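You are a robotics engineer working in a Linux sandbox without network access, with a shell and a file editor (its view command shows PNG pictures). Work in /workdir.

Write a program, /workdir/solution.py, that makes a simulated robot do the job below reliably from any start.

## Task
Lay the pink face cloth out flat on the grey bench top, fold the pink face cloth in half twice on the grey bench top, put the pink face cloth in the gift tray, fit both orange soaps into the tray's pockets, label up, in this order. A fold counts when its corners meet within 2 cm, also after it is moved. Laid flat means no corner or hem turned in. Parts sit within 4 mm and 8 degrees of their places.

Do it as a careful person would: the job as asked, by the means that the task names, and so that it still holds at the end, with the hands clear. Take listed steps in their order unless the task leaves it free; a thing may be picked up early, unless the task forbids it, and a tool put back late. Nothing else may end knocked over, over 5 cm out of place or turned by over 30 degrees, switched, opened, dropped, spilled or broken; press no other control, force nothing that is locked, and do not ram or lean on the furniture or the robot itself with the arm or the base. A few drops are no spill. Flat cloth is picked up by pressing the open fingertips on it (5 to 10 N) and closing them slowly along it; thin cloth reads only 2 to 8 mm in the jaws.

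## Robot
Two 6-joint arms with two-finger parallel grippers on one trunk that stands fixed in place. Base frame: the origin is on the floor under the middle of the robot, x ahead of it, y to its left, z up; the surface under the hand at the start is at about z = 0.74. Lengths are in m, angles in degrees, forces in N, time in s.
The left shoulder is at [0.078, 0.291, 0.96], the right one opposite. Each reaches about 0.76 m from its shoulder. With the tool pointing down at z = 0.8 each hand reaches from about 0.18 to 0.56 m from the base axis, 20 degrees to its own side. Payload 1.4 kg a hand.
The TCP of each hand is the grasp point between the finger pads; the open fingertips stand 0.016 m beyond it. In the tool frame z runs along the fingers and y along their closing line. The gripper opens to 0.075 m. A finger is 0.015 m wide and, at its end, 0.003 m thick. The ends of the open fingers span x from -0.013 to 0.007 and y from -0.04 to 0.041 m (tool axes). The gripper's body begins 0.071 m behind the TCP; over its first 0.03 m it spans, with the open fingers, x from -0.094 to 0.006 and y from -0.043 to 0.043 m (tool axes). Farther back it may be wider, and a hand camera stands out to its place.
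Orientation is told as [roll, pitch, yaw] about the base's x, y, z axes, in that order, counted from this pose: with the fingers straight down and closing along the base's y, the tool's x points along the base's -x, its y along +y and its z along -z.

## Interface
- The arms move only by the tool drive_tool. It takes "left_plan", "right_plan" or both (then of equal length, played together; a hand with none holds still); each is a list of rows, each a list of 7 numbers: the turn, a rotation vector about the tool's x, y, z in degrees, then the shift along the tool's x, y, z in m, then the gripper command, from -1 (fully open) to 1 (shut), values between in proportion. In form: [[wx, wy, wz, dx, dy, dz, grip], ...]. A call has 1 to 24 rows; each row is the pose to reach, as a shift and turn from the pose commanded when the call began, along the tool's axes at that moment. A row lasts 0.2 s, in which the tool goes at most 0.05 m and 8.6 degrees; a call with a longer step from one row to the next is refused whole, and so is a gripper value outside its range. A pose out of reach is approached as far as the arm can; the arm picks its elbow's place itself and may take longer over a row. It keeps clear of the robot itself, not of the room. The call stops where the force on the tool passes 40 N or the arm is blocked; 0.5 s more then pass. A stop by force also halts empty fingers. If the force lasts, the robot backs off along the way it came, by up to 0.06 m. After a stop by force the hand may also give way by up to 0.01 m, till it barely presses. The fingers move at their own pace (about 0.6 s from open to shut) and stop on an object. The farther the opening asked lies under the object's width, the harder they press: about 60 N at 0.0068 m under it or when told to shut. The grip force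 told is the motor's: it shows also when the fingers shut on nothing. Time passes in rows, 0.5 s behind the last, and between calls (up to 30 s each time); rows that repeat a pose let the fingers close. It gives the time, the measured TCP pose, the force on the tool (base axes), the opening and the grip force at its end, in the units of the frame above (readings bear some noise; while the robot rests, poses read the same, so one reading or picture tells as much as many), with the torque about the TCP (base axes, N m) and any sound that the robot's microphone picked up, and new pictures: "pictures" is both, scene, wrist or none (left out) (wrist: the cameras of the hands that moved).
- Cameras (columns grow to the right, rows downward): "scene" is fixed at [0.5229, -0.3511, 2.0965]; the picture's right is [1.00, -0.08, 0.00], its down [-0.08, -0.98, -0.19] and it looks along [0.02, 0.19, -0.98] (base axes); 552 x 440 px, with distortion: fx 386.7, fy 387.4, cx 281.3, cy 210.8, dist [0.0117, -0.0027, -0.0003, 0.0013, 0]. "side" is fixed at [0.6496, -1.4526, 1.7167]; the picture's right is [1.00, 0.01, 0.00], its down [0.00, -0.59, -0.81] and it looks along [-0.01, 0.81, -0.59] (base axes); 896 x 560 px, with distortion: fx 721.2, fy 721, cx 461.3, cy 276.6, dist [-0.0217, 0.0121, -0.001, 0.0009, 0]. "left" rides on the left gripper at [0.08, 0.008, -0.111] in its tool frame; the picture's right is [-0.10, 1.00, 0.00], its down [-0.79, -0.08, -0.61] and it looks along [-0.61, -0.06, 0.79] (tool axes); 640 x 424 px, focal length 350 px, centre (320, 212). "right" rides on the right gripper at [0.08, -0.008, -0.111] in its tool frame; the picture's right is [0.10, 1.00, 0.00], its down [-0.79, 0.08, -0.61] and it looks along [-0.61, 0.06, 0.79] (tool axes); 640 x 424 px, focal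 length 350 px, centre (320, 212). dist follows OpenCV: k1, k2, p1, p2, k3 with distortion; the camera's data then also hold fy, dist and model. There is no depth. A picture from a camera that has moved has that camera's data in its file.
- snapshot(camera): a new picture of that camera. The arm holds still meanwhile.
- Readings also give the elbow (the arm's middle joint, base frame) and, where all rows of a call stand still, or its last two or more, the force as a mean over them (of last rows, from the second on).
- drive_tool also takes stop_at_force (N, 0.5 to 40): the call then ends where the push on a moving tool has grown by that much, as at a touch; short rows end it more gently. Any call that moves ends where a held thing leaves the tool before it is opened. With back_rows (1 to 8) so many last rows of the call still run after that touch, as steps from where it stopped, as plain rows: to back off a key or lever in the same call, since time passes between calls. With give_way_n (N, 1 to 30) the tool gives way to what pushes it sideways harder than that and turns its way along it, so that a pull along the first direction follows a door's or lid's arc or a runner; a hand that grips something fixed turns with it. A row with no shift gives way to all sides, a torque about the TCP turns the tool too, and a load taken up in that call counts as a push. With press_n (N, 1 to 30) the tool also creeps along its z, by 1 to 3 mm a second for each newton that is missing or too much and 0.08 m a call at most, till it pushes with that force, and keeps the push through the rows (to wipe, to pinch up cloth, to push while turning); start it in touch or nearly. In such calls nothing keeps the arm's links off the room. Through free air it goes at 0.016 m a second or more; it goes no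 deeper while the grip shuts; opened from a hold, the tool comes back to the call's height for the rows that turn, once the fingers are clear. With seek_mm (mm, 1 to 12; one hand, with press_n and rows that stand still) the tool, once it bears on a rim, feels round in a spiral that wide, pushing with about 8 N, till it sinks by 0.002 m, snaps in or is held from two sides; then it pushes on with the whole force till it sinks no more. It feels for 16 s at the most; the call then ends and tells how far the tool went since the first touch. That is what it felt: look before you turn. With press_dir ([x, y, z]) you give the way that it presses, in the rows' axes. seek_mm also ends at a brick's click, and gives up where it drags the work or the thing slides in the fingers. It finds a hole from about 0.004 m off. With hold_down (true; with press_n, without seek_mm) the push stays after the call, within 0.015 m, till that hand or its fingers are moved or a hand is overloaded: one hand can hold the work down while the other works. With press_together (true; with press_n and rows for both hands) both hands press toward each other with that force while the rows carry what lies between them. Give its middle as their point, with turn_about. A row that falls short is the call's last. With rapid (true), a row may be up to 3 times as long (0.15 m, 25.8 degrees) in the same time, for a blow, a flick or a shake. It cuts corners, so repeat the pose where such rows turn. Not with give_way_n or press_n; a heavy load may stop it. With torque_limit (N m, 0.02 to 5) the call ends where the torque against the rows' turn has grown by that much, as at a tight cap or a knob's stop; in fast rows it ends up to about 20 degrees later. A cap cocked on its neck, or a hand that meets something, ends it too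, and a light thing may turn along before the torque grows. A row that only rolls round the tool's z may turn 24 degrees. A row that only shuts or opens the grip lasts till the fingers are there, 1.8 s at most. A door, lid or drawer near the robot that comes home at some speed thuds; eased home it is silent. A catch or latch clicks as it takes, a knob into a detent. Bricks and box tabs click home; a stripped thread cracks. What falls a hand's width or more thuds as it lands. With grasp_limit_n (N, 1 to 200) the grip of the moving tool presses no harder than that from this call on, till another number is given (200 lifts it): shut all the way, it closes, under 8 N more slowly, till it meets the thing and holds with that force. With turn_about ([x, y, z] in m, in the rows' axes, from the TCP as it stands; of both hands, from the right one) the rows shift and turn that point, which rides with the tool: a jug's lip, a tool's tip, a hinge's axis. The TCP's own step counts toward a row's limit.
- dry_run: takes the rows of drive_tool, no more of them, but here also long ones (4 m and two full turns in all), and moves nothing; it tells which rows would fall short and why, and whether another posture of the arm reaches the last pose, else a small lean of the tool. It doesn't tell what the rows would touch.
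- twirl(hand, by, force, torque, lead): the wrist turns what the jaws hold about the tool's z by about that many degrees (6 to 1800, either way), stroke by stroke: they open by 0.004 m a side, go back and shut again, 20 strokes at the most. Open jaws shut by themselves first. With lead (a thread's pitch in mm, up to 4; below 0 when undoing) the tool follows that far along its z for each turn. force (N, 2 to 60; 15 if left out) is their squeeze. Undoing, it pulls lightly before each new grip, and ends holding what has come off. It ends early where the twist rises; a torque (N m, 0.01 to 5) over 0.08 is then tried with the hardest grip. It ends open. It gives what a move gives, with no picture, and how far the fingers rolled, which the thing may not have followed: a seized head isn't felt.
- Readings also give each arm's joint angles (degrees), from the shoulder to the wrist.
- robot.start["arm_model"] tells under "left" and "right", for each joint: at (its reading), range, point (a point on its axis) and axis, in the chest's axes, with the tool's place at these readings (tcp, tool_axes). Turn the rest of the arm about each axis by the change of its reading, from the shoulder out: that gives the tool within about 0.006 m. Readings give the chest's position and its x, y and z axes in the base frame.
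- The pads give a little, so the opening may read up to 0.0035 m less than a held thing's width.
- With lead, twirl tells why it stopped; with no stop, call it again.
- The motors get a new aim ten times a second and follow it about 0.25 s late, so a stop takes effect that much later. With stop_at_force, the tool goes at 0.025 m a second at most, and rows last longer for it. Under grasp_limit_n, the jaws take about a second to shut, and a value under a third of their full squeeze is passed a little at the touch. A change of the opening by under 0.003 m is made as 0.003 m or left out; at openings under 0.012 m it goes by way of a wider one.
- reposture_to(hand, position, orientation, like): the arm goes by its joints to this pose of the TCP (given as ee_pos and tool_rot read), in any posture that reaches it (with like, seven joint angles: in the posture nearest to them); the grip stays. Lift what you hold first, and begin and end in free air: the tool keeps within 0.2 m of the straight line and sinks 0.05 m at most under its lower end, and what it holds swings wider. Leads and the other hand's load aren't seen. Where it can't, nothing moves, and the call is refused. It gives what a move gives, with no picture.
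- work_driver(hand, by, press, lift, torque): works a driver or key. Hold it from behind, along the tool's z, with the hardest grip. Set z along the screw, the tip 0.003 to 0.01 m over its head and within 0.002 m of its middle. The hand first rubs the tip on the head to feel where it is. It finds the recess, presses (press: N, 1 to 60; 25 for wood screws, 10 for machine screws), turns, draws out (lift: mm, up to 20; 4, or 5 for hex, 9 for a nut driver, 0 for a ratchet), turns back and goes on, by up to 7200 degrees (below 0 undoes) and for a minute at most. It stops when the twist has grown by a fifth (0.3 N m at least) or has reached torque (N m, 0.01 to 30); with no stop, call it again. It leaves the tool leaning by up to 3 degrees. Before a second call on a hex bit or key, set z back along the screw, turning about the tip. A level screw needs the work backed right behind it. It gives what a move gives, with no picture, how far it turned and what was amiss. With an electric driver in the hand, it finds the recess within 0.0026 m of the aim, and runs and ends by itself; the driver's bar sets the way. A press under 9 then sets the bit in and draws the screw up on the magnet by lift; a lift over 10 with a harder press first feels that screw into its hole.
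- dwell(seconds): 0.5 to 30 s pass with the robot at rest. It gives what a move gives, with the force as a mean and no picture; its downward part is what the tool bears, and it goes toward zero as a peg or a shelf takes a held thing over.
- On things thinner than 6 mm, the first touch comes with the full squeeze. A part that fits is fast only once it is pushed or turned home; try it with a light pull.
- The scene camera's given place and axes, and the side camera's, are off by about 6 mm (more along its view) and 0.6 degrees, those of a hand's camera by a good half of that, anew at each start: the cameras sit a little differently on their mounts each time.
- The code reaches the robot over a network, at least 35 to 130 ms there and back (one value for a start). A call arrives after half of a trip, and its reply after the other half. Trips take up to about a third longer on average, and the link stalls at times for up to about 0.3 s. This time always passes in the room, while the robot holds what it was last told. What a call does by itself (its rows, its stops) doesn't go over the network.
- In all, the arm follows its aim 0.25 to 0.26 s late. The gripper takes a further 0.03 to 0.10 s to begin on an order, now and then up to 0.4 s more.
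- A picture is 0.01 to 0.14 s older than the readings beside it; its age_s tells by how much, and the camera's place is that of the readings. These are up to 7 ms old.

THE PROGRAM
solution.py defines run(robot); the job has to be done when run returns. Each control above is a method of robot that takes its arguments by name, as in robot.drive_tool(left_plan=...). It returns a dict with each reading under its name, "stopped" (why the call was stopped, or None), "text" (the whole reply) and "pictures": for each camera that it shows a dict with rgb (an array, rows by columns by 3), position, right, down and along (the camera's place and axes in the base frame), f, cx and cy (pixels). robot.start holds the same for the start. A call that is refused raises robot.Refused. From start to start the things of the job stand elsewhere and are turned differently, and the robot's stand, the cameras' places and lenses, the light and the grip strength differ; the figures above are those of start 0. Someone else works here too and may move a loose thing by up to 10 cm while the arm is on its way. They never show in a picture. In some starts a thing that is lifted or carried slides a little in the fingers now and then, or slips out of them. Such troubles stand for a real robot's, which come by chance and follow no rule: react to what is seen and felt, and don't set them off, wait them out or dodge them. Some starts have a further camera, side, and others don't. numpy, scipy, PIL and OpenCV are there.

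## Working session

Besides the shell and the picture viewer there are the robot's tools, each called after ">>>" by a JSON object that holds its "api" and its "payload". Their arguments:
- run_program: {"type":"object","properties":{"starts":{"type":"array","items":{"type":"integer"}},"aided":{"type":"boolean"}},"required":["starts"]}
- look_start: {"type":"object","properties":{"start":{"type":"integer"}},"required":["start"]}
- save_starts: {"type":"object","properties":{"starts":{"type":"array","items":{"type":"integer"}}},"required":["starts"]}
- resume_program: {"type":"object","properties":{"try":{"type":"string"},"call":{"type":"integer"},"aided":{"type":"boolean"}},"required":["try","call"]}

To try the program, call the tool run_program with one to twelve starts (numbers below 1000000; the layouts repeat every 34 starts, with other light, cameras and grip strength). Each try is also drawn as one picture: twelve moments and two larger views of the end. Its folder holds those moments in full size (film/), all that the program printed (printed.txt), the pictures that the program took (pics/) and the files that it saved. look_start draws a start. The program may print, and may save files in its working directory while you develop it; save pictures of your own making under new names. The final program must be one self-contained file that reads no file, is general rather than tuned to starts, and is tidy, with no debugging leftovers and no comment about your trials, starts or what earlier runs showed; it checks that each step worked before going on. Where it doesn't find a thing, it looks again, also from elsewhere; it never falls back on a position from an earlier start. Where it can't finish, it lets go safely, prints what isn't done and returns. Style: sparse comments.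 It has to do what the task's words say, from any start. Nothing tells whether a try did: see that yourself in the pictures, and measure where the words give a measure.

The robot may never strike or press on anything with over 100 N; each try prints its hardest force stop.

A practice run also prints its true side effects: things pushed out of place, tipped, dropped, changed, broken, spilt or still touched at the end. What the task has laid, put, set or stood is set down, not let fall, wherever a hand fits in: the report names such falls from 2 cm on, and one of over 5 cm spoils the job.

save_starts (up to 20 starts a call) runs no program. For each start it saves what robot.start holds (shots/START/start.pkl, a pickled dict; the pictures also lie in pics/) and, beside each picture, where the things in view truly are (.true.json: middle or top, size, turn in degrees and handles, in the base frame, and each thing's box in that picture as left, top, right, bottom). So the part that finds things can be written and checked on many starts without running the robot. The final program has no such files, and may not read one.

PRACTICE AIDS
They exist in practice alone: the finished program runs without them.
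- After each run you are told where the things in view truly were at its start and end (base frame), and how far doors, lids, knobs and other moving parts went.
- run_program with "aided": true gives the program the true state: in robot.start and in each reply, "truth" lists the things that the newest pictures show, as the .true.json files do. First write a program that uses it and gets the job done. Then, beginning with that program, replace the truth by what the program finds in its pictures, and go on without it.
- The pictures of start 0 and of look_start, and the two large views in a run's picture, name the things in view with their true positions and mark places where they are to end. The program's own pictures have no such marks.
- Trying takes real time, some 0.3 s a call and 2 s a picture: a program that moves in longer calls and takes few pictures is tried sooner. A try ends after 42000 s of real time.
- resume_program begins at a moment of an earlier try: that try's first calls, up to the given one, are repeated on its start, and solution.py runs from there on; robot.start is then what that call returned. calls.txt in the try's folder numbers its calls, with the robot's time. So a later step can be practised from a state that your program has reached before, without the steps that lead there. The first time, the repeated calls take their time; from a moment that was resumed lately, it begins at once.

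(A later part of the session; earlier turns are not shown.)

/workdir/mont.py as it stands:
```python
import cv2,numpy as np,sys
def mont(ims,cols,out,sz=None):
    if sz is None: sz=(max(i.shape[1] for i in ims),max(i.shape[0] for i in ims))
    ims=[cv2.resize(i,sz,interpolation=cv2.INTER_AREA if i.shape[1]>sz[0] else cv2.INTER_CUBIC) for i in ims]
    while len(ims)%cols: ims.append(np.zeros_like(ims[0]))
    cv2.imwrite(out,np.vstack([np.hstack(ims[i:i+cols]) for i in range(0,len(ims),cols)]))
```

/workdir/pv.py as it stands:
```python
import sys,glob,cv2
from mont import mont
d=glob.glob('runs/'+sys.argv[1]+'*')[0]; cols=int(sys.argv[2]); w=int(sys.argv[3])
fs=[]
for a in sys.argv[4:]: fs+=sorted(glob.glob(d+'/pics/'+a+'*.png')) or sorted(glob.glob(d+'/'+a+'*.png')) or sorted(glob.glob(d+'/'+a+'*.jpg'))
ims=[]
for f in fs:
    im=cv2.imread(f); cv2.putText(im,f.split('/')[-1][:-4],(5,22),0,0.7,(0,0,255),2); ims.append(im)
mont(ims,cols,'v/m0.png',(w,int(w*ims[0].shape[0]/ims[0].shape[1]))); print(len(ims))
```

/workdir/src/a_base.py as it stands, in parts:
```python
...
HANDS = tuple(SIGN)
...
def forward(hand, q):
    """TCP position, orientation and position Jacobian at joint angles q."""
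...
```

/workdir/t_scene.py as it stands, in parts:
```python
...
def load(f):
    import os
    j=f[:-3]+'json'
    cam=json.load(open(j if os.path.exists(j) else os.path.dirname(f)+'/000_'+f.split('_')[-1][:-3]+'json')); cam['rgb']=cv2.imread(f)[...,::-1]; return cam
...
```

```bash
cd /workdir; cat > t1.py <<'E'
exec(open('src/a_base.py').read())
import pickle
np.set_printoptions(precision=3,suppress=True,linewidth=200)
for n in range(34):
    s=pickle.load(open(f'shots/{n}/start.pkl','rb'))
    if n==0: print(s.keys()); print(s['arm_model']['left'])
    out=[]
    for h in HANDS:
        q=np.radians(np.delete(s[h+'_joint angles'],2)); p,R,_=forward(h,q); out.append((p-s[h+'_ee_pos'])*1000)
    if n<12: print(n,s['chest position'],np.round(out,1).tolist())
E
python3 t1.py; cat runs/009_start3/calls.txt | head -30 | tr '\n' ';'
```

```text
dict_keys(['stopped', 'text', 'time_s', 'left_ee_pos', 'left_tool_rot', 'left_wrist_force', 'left_torque', 'left_width', 'left_finger_force', 'left_joint angles', 'left_elbow', 'right_ee_pos', 'right_tool_rot', 'right_wrist_force', 'right_torque', 'right_width', 'right_finger_force', 'right_joint angles', 'right_elbow', 'chest position', 'chest axes', 'pictures', 'arm_model'])
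{'at': [27.98, 10.47, 0.0, 97.24, 71.98, 89.55, 27.63], 'range': [[-148.0, 173.0], [-88.0, 118.0], [0.0, 0.0], [2.0, 175.0], [-88.0, 88.0], [2.0, 178.0], [-118.0, 118.0]], 'point': [[0.06, 0.3, -0.0409], [0.0777, 0.2906, 0.0], [0.0777, 0.2906, 0.0], [0.12, 0.2681, 0.2596], [0.3422, 0.15, 0.2422], [0.3775, 0.1313, 0.1685], [0.3426, 0.1495, 0.1329]], 'axis': [[0.0, 0.0, -1.0], [0.4692, 0.8831, 0.0], [0.0, 0.0, 0.0], [0.4692, 0.8831, 0.0], [0.4692, 0.8831, 0.0], [0.8831, -0.4692, 0.0054], [-0.001, 0.0095, 1.0]], 'slides': [False, False, False, False, False, False, False], 'tcp': [0.2988, 0.1486, 0.0019], 'tool_axes': [[-1.0, 0.0061, -0.0011], [0.0061, 0.9999, -0.0095], [0.001, -0.0095, -1.0]]}
0 [-0.0001, 0.0, 0.96] [[-0.1, -0.2, -0.1], [-0.5, 0.2, -0.1]]
1 [-0.0001, -0.0, 0.9599] [[-0.2, -0.0, 0.0], [0.0, 0.2, 0.2]]
2 [0.0001, 0.0, 0.9599] [[-0.1, 0.4, -0.4], [-0.3, -0.1, -0.0]]
3 [-0.0001, -0.0001, 0.96] [[-0.1, 0.6, -0.4], [0.0, -0.2, 0.1]]
4 [-0.0001, -0.0001, 0.96] [[0.1, -0.0, -0.1], [-0.1, 0.1, -0.1]]
5 [-0.0002, 0.0001, 0.9601] [[0.1, 0.2, 0.0], [-0.3, 0.3, -0.1]]
6 [0.0001, -0.0, 0.96] [[-0.1, -0.1, 0.2], [-0.2, 0.3, 0.2]]
7 [-0.0001, 0.0, 0.96] [[0.0, -0.4, -0.1], [-0.3, -0.0, -0.0]]
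8 [-0.0, -0.0, 0.96] [[0.0, 0.2, 0.1], [0.0, 0.0, -0.0]]
9 [0.0001, 0.0001, 0.9599] [[0.4, -0.3, -0.2], [-0.4, 0.1, -0.2]]
10 [-0.0, -0.0001, 0.96] [[0.1, 0.2, -0.3], [-0.2, -0.2, -0.0]]
11 [0.0, 0.0002, 0.9599] [[-0.4, -0.1, -0.2], [-0.1, 0.2, 0.3]]
1 3.9 s drive_tool;2 3.9 s snapshot;3 8.2 s drive_tool;4 9.4 s drive_tool;5 10.7 s drive_tool;6 11.9 s drive_tool;7 15.5 s drive_tool;8 16.3 s reposture_to;9 16.3 s snapshot;10 20.4 s drive_tool;11 21.6 s drive_tool;12 22.6 s drive_tool;13 23.3 s drive_tool;14 24.7 s drive_tool;15 31.5 s drive_tool;16 34.0 s drive_tool;17 37.0 s drive_tool;18 39.2 s drive_tool;19 40.5 s drive_tool;20 42.9 s drive_tool;21 43.7 s reposture_to;22 43.8 s snapshot;23 49.5 s drive_tool;24 51.1 s drive_tool;25 52.1 s drive_tool;26 53.3 s drive_tool;27 58.7 s drive_tool;28 59.6 s drive_tool;29 59.7 s snapshot;30 65.4 s drive_tool;
```

```bash
cd /workdir; for n in 12 4 26; do echo == $n; grep -A9 "GAPS fold1" runs/009_start$n/log.txt | sed 's/ top=.*//' | cut -c1-150; done; ls runs/009_start12/pics | grep png | tail -12 | tr '\n' ' '; ls runs/009_start26/pics | grep png | tail -12| tr '\n' ' '; ls runs/009_start4/pics | grep png | tail -14| tr '\n' ' '; cat runs/009_start26/calls.txt | grep snap | tr '\n' ';'
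```

```text
== 12
GAPS fold1 1-0:[-6, -1] 2-3:[-13, 1] 0-3:[-1, 268] 1-2:[6, 266] z [3, 15, 12, 3] max 268
  sight left [ 6. -9.] [-4. 23.]
  sight left [ 2. -3.] [ 2. 14.]
  touch   t=148 l p=[0.489 0.306 0.762] e=[-0.1  1.   5.1] rot=[-0.  0.  0.] F=[-12.   0.   4.] w=0.05 ff=0.1
  pinch   t=160 l p=[0.49  0.301 0.76 ] e=[ 1.5 -3.7  3.5] rot=[-1.  0.  0.] F=[-4.  0.  8.] w=0.0032 ff=13.9
  regrip  t=162 l p=[0.49  0.301 0.76 ] e=[ 1.6 -3.6  3. ] rot=[-1.  0.  0.] F=[-2.  0.  9.] w=0.0026 ff=53.0
  carry   t=166 l p=[0.491 0.089 0.812] e=[ 1.2 -0.2  1.9] rot=[-0. -1.  0.] F=[-14.   7.  -0.] w=0.0024 ff=53.0
  sight left [ 1. 16.] [ 4. 11.]
  carry   t=167 l p=[0.49  0.064 0.775] e=[-0.6 -0.9 -0.1] rot=[-1. -1.  0.] F=[-13.   7.   1.] w=0.0024 ff=53.1
  placed  t=168 l p=[0.49  0.064 0.775] e=[-0.6 -1.  -0.1] rot=[-1. -1.  0.] F=[-12.   7.   1.] w=0.0024 ff=53.6
== 4
GAPS fold1 1-0:[-7, 7] 2-3:[0, 7] 0-3:[14, 266] 1-2:[7, 266] z [3, 15, 15, 3] max 273
  sight left [ 6. -7.] [-8.  8.]
  sight left [1. 0.] [-2.  1.]
  touch   t=157 l p=[0.494 0.294 0.761] e=[0.6 2.  3.7] rot=[-5.  0. -3.] F=[-2.  0.  4.] w=0.0495 ff=0.0
  pinch   t=159 l p=[0.494 0.286 0.759] e=[ 0.3 -5.8  2.2] rot=[-7.  0. -2.] F=[-1. -0. 10.] w=0.003 ff=36.4
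  carry   t=164 l p=[0.478 0.072 0.812] e=[-3.4 -2.8  1.7] rot=[-5.  0. -3.] F=[-13.   7.   0.] w=0.0025 ff=34.6
  sight left [ 2. 14.] [-1.  1.]
  carry   t=165 l p=[0.48  0.047 0.776] e=[-1.  -0.5  1.6] rot=[-5.  0. -3.] F=[-13.   7.   2.] w=0.0025 ff=33.7
  placed  t=166 l p=[0.481 0.047 0.776] e=[-0.8 -0.6  1.6] rot=[-5.  0. -3.] F=[-13.   8.   1.] w=0.0025 ff=34.0
LOOK t=174/1121 area=0.37 angles=[100, 90, 125, 100] open=0.38
== 26
GAPS fold1 1-0:[-9, -15] 2-3:[-12, 2] 0-3:[-19, 267] 1-2:[-16, 250] z [3, 18, 13, 3] max 267
  sight left [ 18. -14.] [-15.  16.]
  sight left [-1. -1.] [3. 2.]
  touch   t=190 l p=[0.467 0.283 0.761] e=[ 2.2 -1.1  4.4] rot=[-0. -0.  3.] F=[2. 1. 6.] w=0.05 ff=0.0
  pinch   t=193 l p=[0.468 0.277 0.759] e=[ 2.8 -7.6  2. ] rot=[-2. -0.  3.] F=[-2.  0. 11.] w=0.0067 ff=31.9
  carry   t=197 l p=[0.473 0.09  0.801] e=[-2.  -2.2 -1.5] rot=[-1.  1.  3.] F=[-13.   6.   0.] w=0.0063 ff=31.0
  sight left [2. 9.] [2. 1.]
  carry   t=198 l p=[0.479 0.066 0.78 ] e=[0.9 0.8 4.9] rot=[-1.  0.  3.] F=[-14.   8.   2.] w=0.0063 ff=31.4
  placed  t=200 l p=[0.478 0.065 0.777] e=[-0.4 -0.3  1.7] rot=[-0.  0.  3.] F=[-6.  5.  4.] w=0.0063 ff=30.8
LOOK t=208/1102 area=0.27 angles=[106, 96, 100, 93] open=0.27
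071_right.png 075_left.png 075_right.png 081_scene.png 082_left.png 085_left.png 091_left.png 093_left.png 098_scene.png 100_right.png 104_right.png 107_scene.png 095_right.png 099_left.png 099_right.png 105_scene.png 106_left.png 108_left.png 112_left.png 115_left.png 120_scene.png 122_right.png 125_right.png 130_scene.png 070_right.png 075_scene.png 076_left.png 079_left.png 083_left.png 085_left.png 090_scene.png 092_right.png 097_right.png 100_right.png 101_side.png 104_right.png 107_right.png 109_scene.png 2 3.4 s snapshot;14 30.3 s snapshot;26 50.3 s snapshot;32 64.5 s snapshot;38 78.6 s snapshot;44 92.7 s snapshot;50 106.9 s snapshot;64 144.5 s snapshot;82 183.0 s snapshot;95 207.8 s snapshot;104 225.4 s snapshot;
```

```bash
cd /workdir; python3 pv.py 009_start26 4 480 108_l 112_l 115_l 125_r; cp v/m0.png v/a.png; python3 pv.py 009_start12 4 480 085_l 091_l 093_l 075_l; python3 -c "
import cv2,numpy as np
cv2.imwrite('v/b.png',np.vstack([cv2.imread('v/a.png'),cv2.imread('v/m0.png')]))"
```

```text
4
4
```

View /workdir/v/b.png

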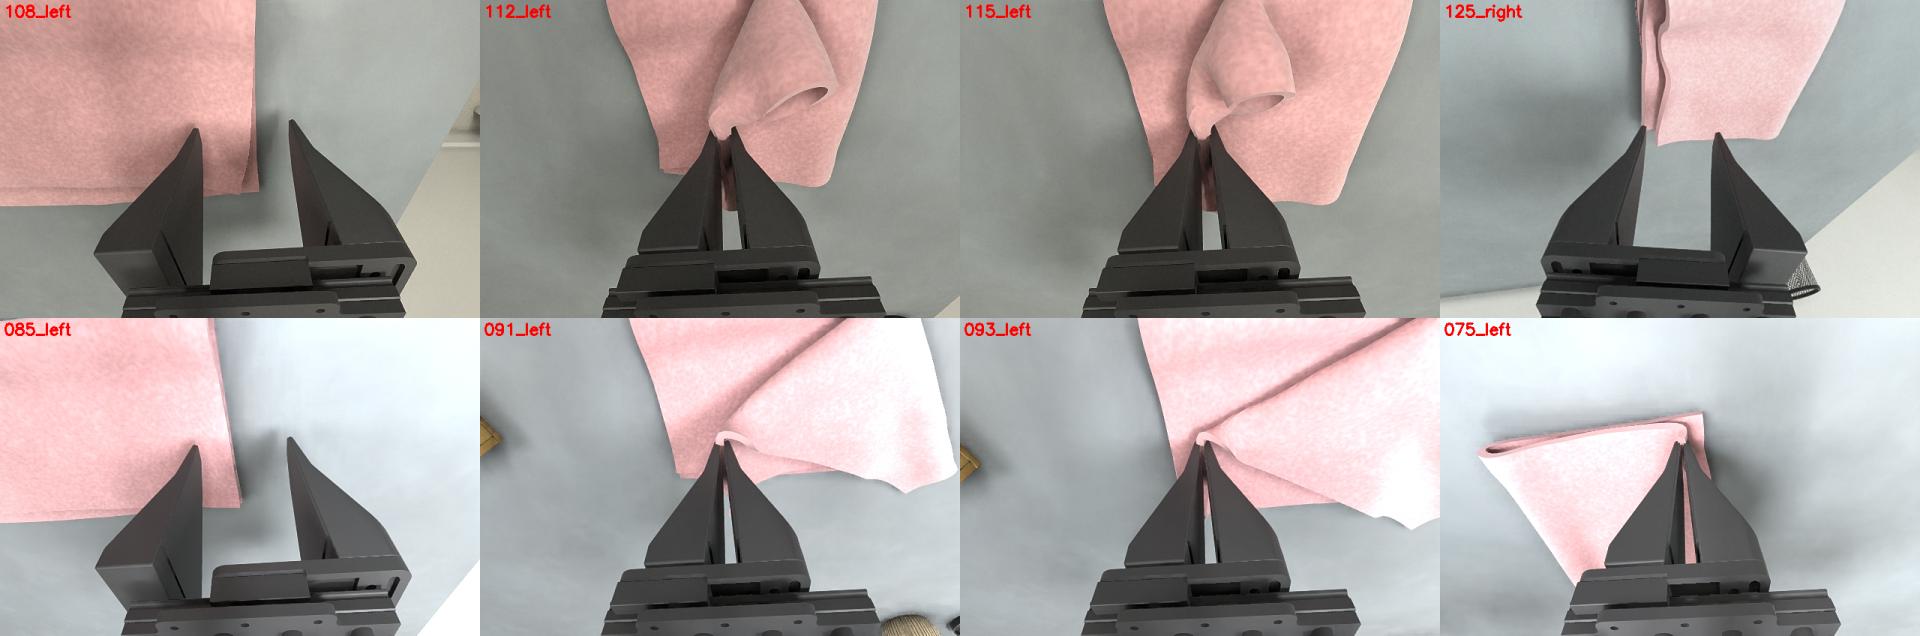

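```bash
cd /workdir; cat t_scene.py | head -30; ls runs/009_start26/pics | grep png | head -24 | tr '\n' ' '; cat runs/009_start26/pics/034_right.json | head -c 900; grep -n "None\|sight r" runs/009_start26/log.txt | head; python3 pv.py 009_start26 3 560 034_r 058_r 066_r; cp v/m0.png v/a.png;  ls runs/009_start3/pics | grep png | tr '\n' ' '
```

```text
import sys,glob,json,re,pickle
exec(open('src/a_base.py').read()); exec(open('src/b_vision.py').read())
from mont import mont
np.set_printoptions(precision=3,suppress=True,linewidth=200)
def load(f):
    import os
    j=f[:-3]+'json'
    cam=json.load(open(j if os.path.exists(j) else os.path.dirname(f)+'/000_'+f.split('_')[-1][:-3]+'json')); cam['rgb']=cv2.imread(f)[...,::-1]; return cam
def scene(cam):
    v=View(cam); reg=np.zeros(v.seen.shape,np.uint8)
    cv2.fillConvexPoly(reg,v.pixels([[0.3,-0.3,BENCH],[0.8,-0.3,BENCH],[0.8,0.35,BENCH],[0.3,0.35,BENCH]]).astype(np.int32),1); v.balance(reg>0)
    return v,Patch(v,(0.05,-0.7),(1.0,0.95),0.0015)
def draw(p,o,c,half=0.2,truth=None):
    im=np.clip(p.rgb[...,::-1],0,255).astype(np.uint8).copy()
    px=lambda q:tuple(np.round((q-p.low)/p.res).astype(int).tolist())
    if o:
        for q in o.points[::2]: im[px(q)[::-1]]=(255,0,0)
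        for k in o.corners: cv2.circle(im,px(k.xy),3,(0,0,255),1)
    if truth is not None:
        for i,q in enumerate(truth): cv2.circle(im,px(np.array(q[:2])),2,(0,200,0),-1)
    n=int(half/p.res); im=cv2.getRectSubPix(im,(2*n,2*n),tuple(map(float,px(np.array(c)))))
    im=im.transpose(1,0,2)[::-1,::-1].copy()
    if o:
        for k in o.corners:
            d=(k.xy-c)/p.res; cv2.putText(im,str(int(k.angle)),(int(n-d[1])-12,int(n-d[0])-6),0,0.4,(0,0,0),1)
    return im
if __name__=='__main__':
  ims=[]
  if sys.argv[1]=='shots':
    for n in range(34):
000_left.png 000_right.png 000_scene.png 000_side.png 002_scene.png 003_left.png 007_left.png 018_scene.png 019_left.png 024_left.png 033_scene.png 036_left.png 036_right.png 041_scene.png 044_left.png 044_right.png 049_scene.png 052_left.png 052_right.png 057_scene.png 060_left.png 060_right.png 065_scene.png 067_left.png 20:  sight right None [0. 0.]
24:  sight right None [0. 0.]
28:  sight right None [0. 0.]
32:  sight right None [0. 0.]
36:  sight right [ 6. 35.] [0. 0.]
38:  sight right [-2. -3.] [ 6. 35.]
51:  sight right [-1.  7.] [ 4. 32.]
53:  sight right [-3. -1.] [ 3. 39.]
63:  sight right [8. 8.] [ 0. 38.]
000_left.png 000_right.png 000_scene.png 000_side.png 002_scene.png 003_left.png 011_scene.png 012_left.png 016_left.png 028_scene.png 031_left.png 031_right.png 037_scene.png 040_left.png 040_right.png 046_scene.png 049_left.png 049_right.png 057_scene.png 060_left.png 060_right.png 068_scene.png 070_left.png 070_right.png 079_scene.png 081_left.png 081_right.png 090_scene.png 092_left.png 092_right.png 101_scene.png 103_left.png 103_right.png cat: runs/009_start26/pics/034_right.json: No such file or directory
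Traceback (most recent call last):
  File "/workdir/pv.py", line 9, in <module>
    mont(ims,cols,'v/m0.png',(w,int(w*ims[0].shape[0]/ims[0].shape[1]))); print(len(ims))
                                      ~~~^^^
IndexError: list index out of range
```

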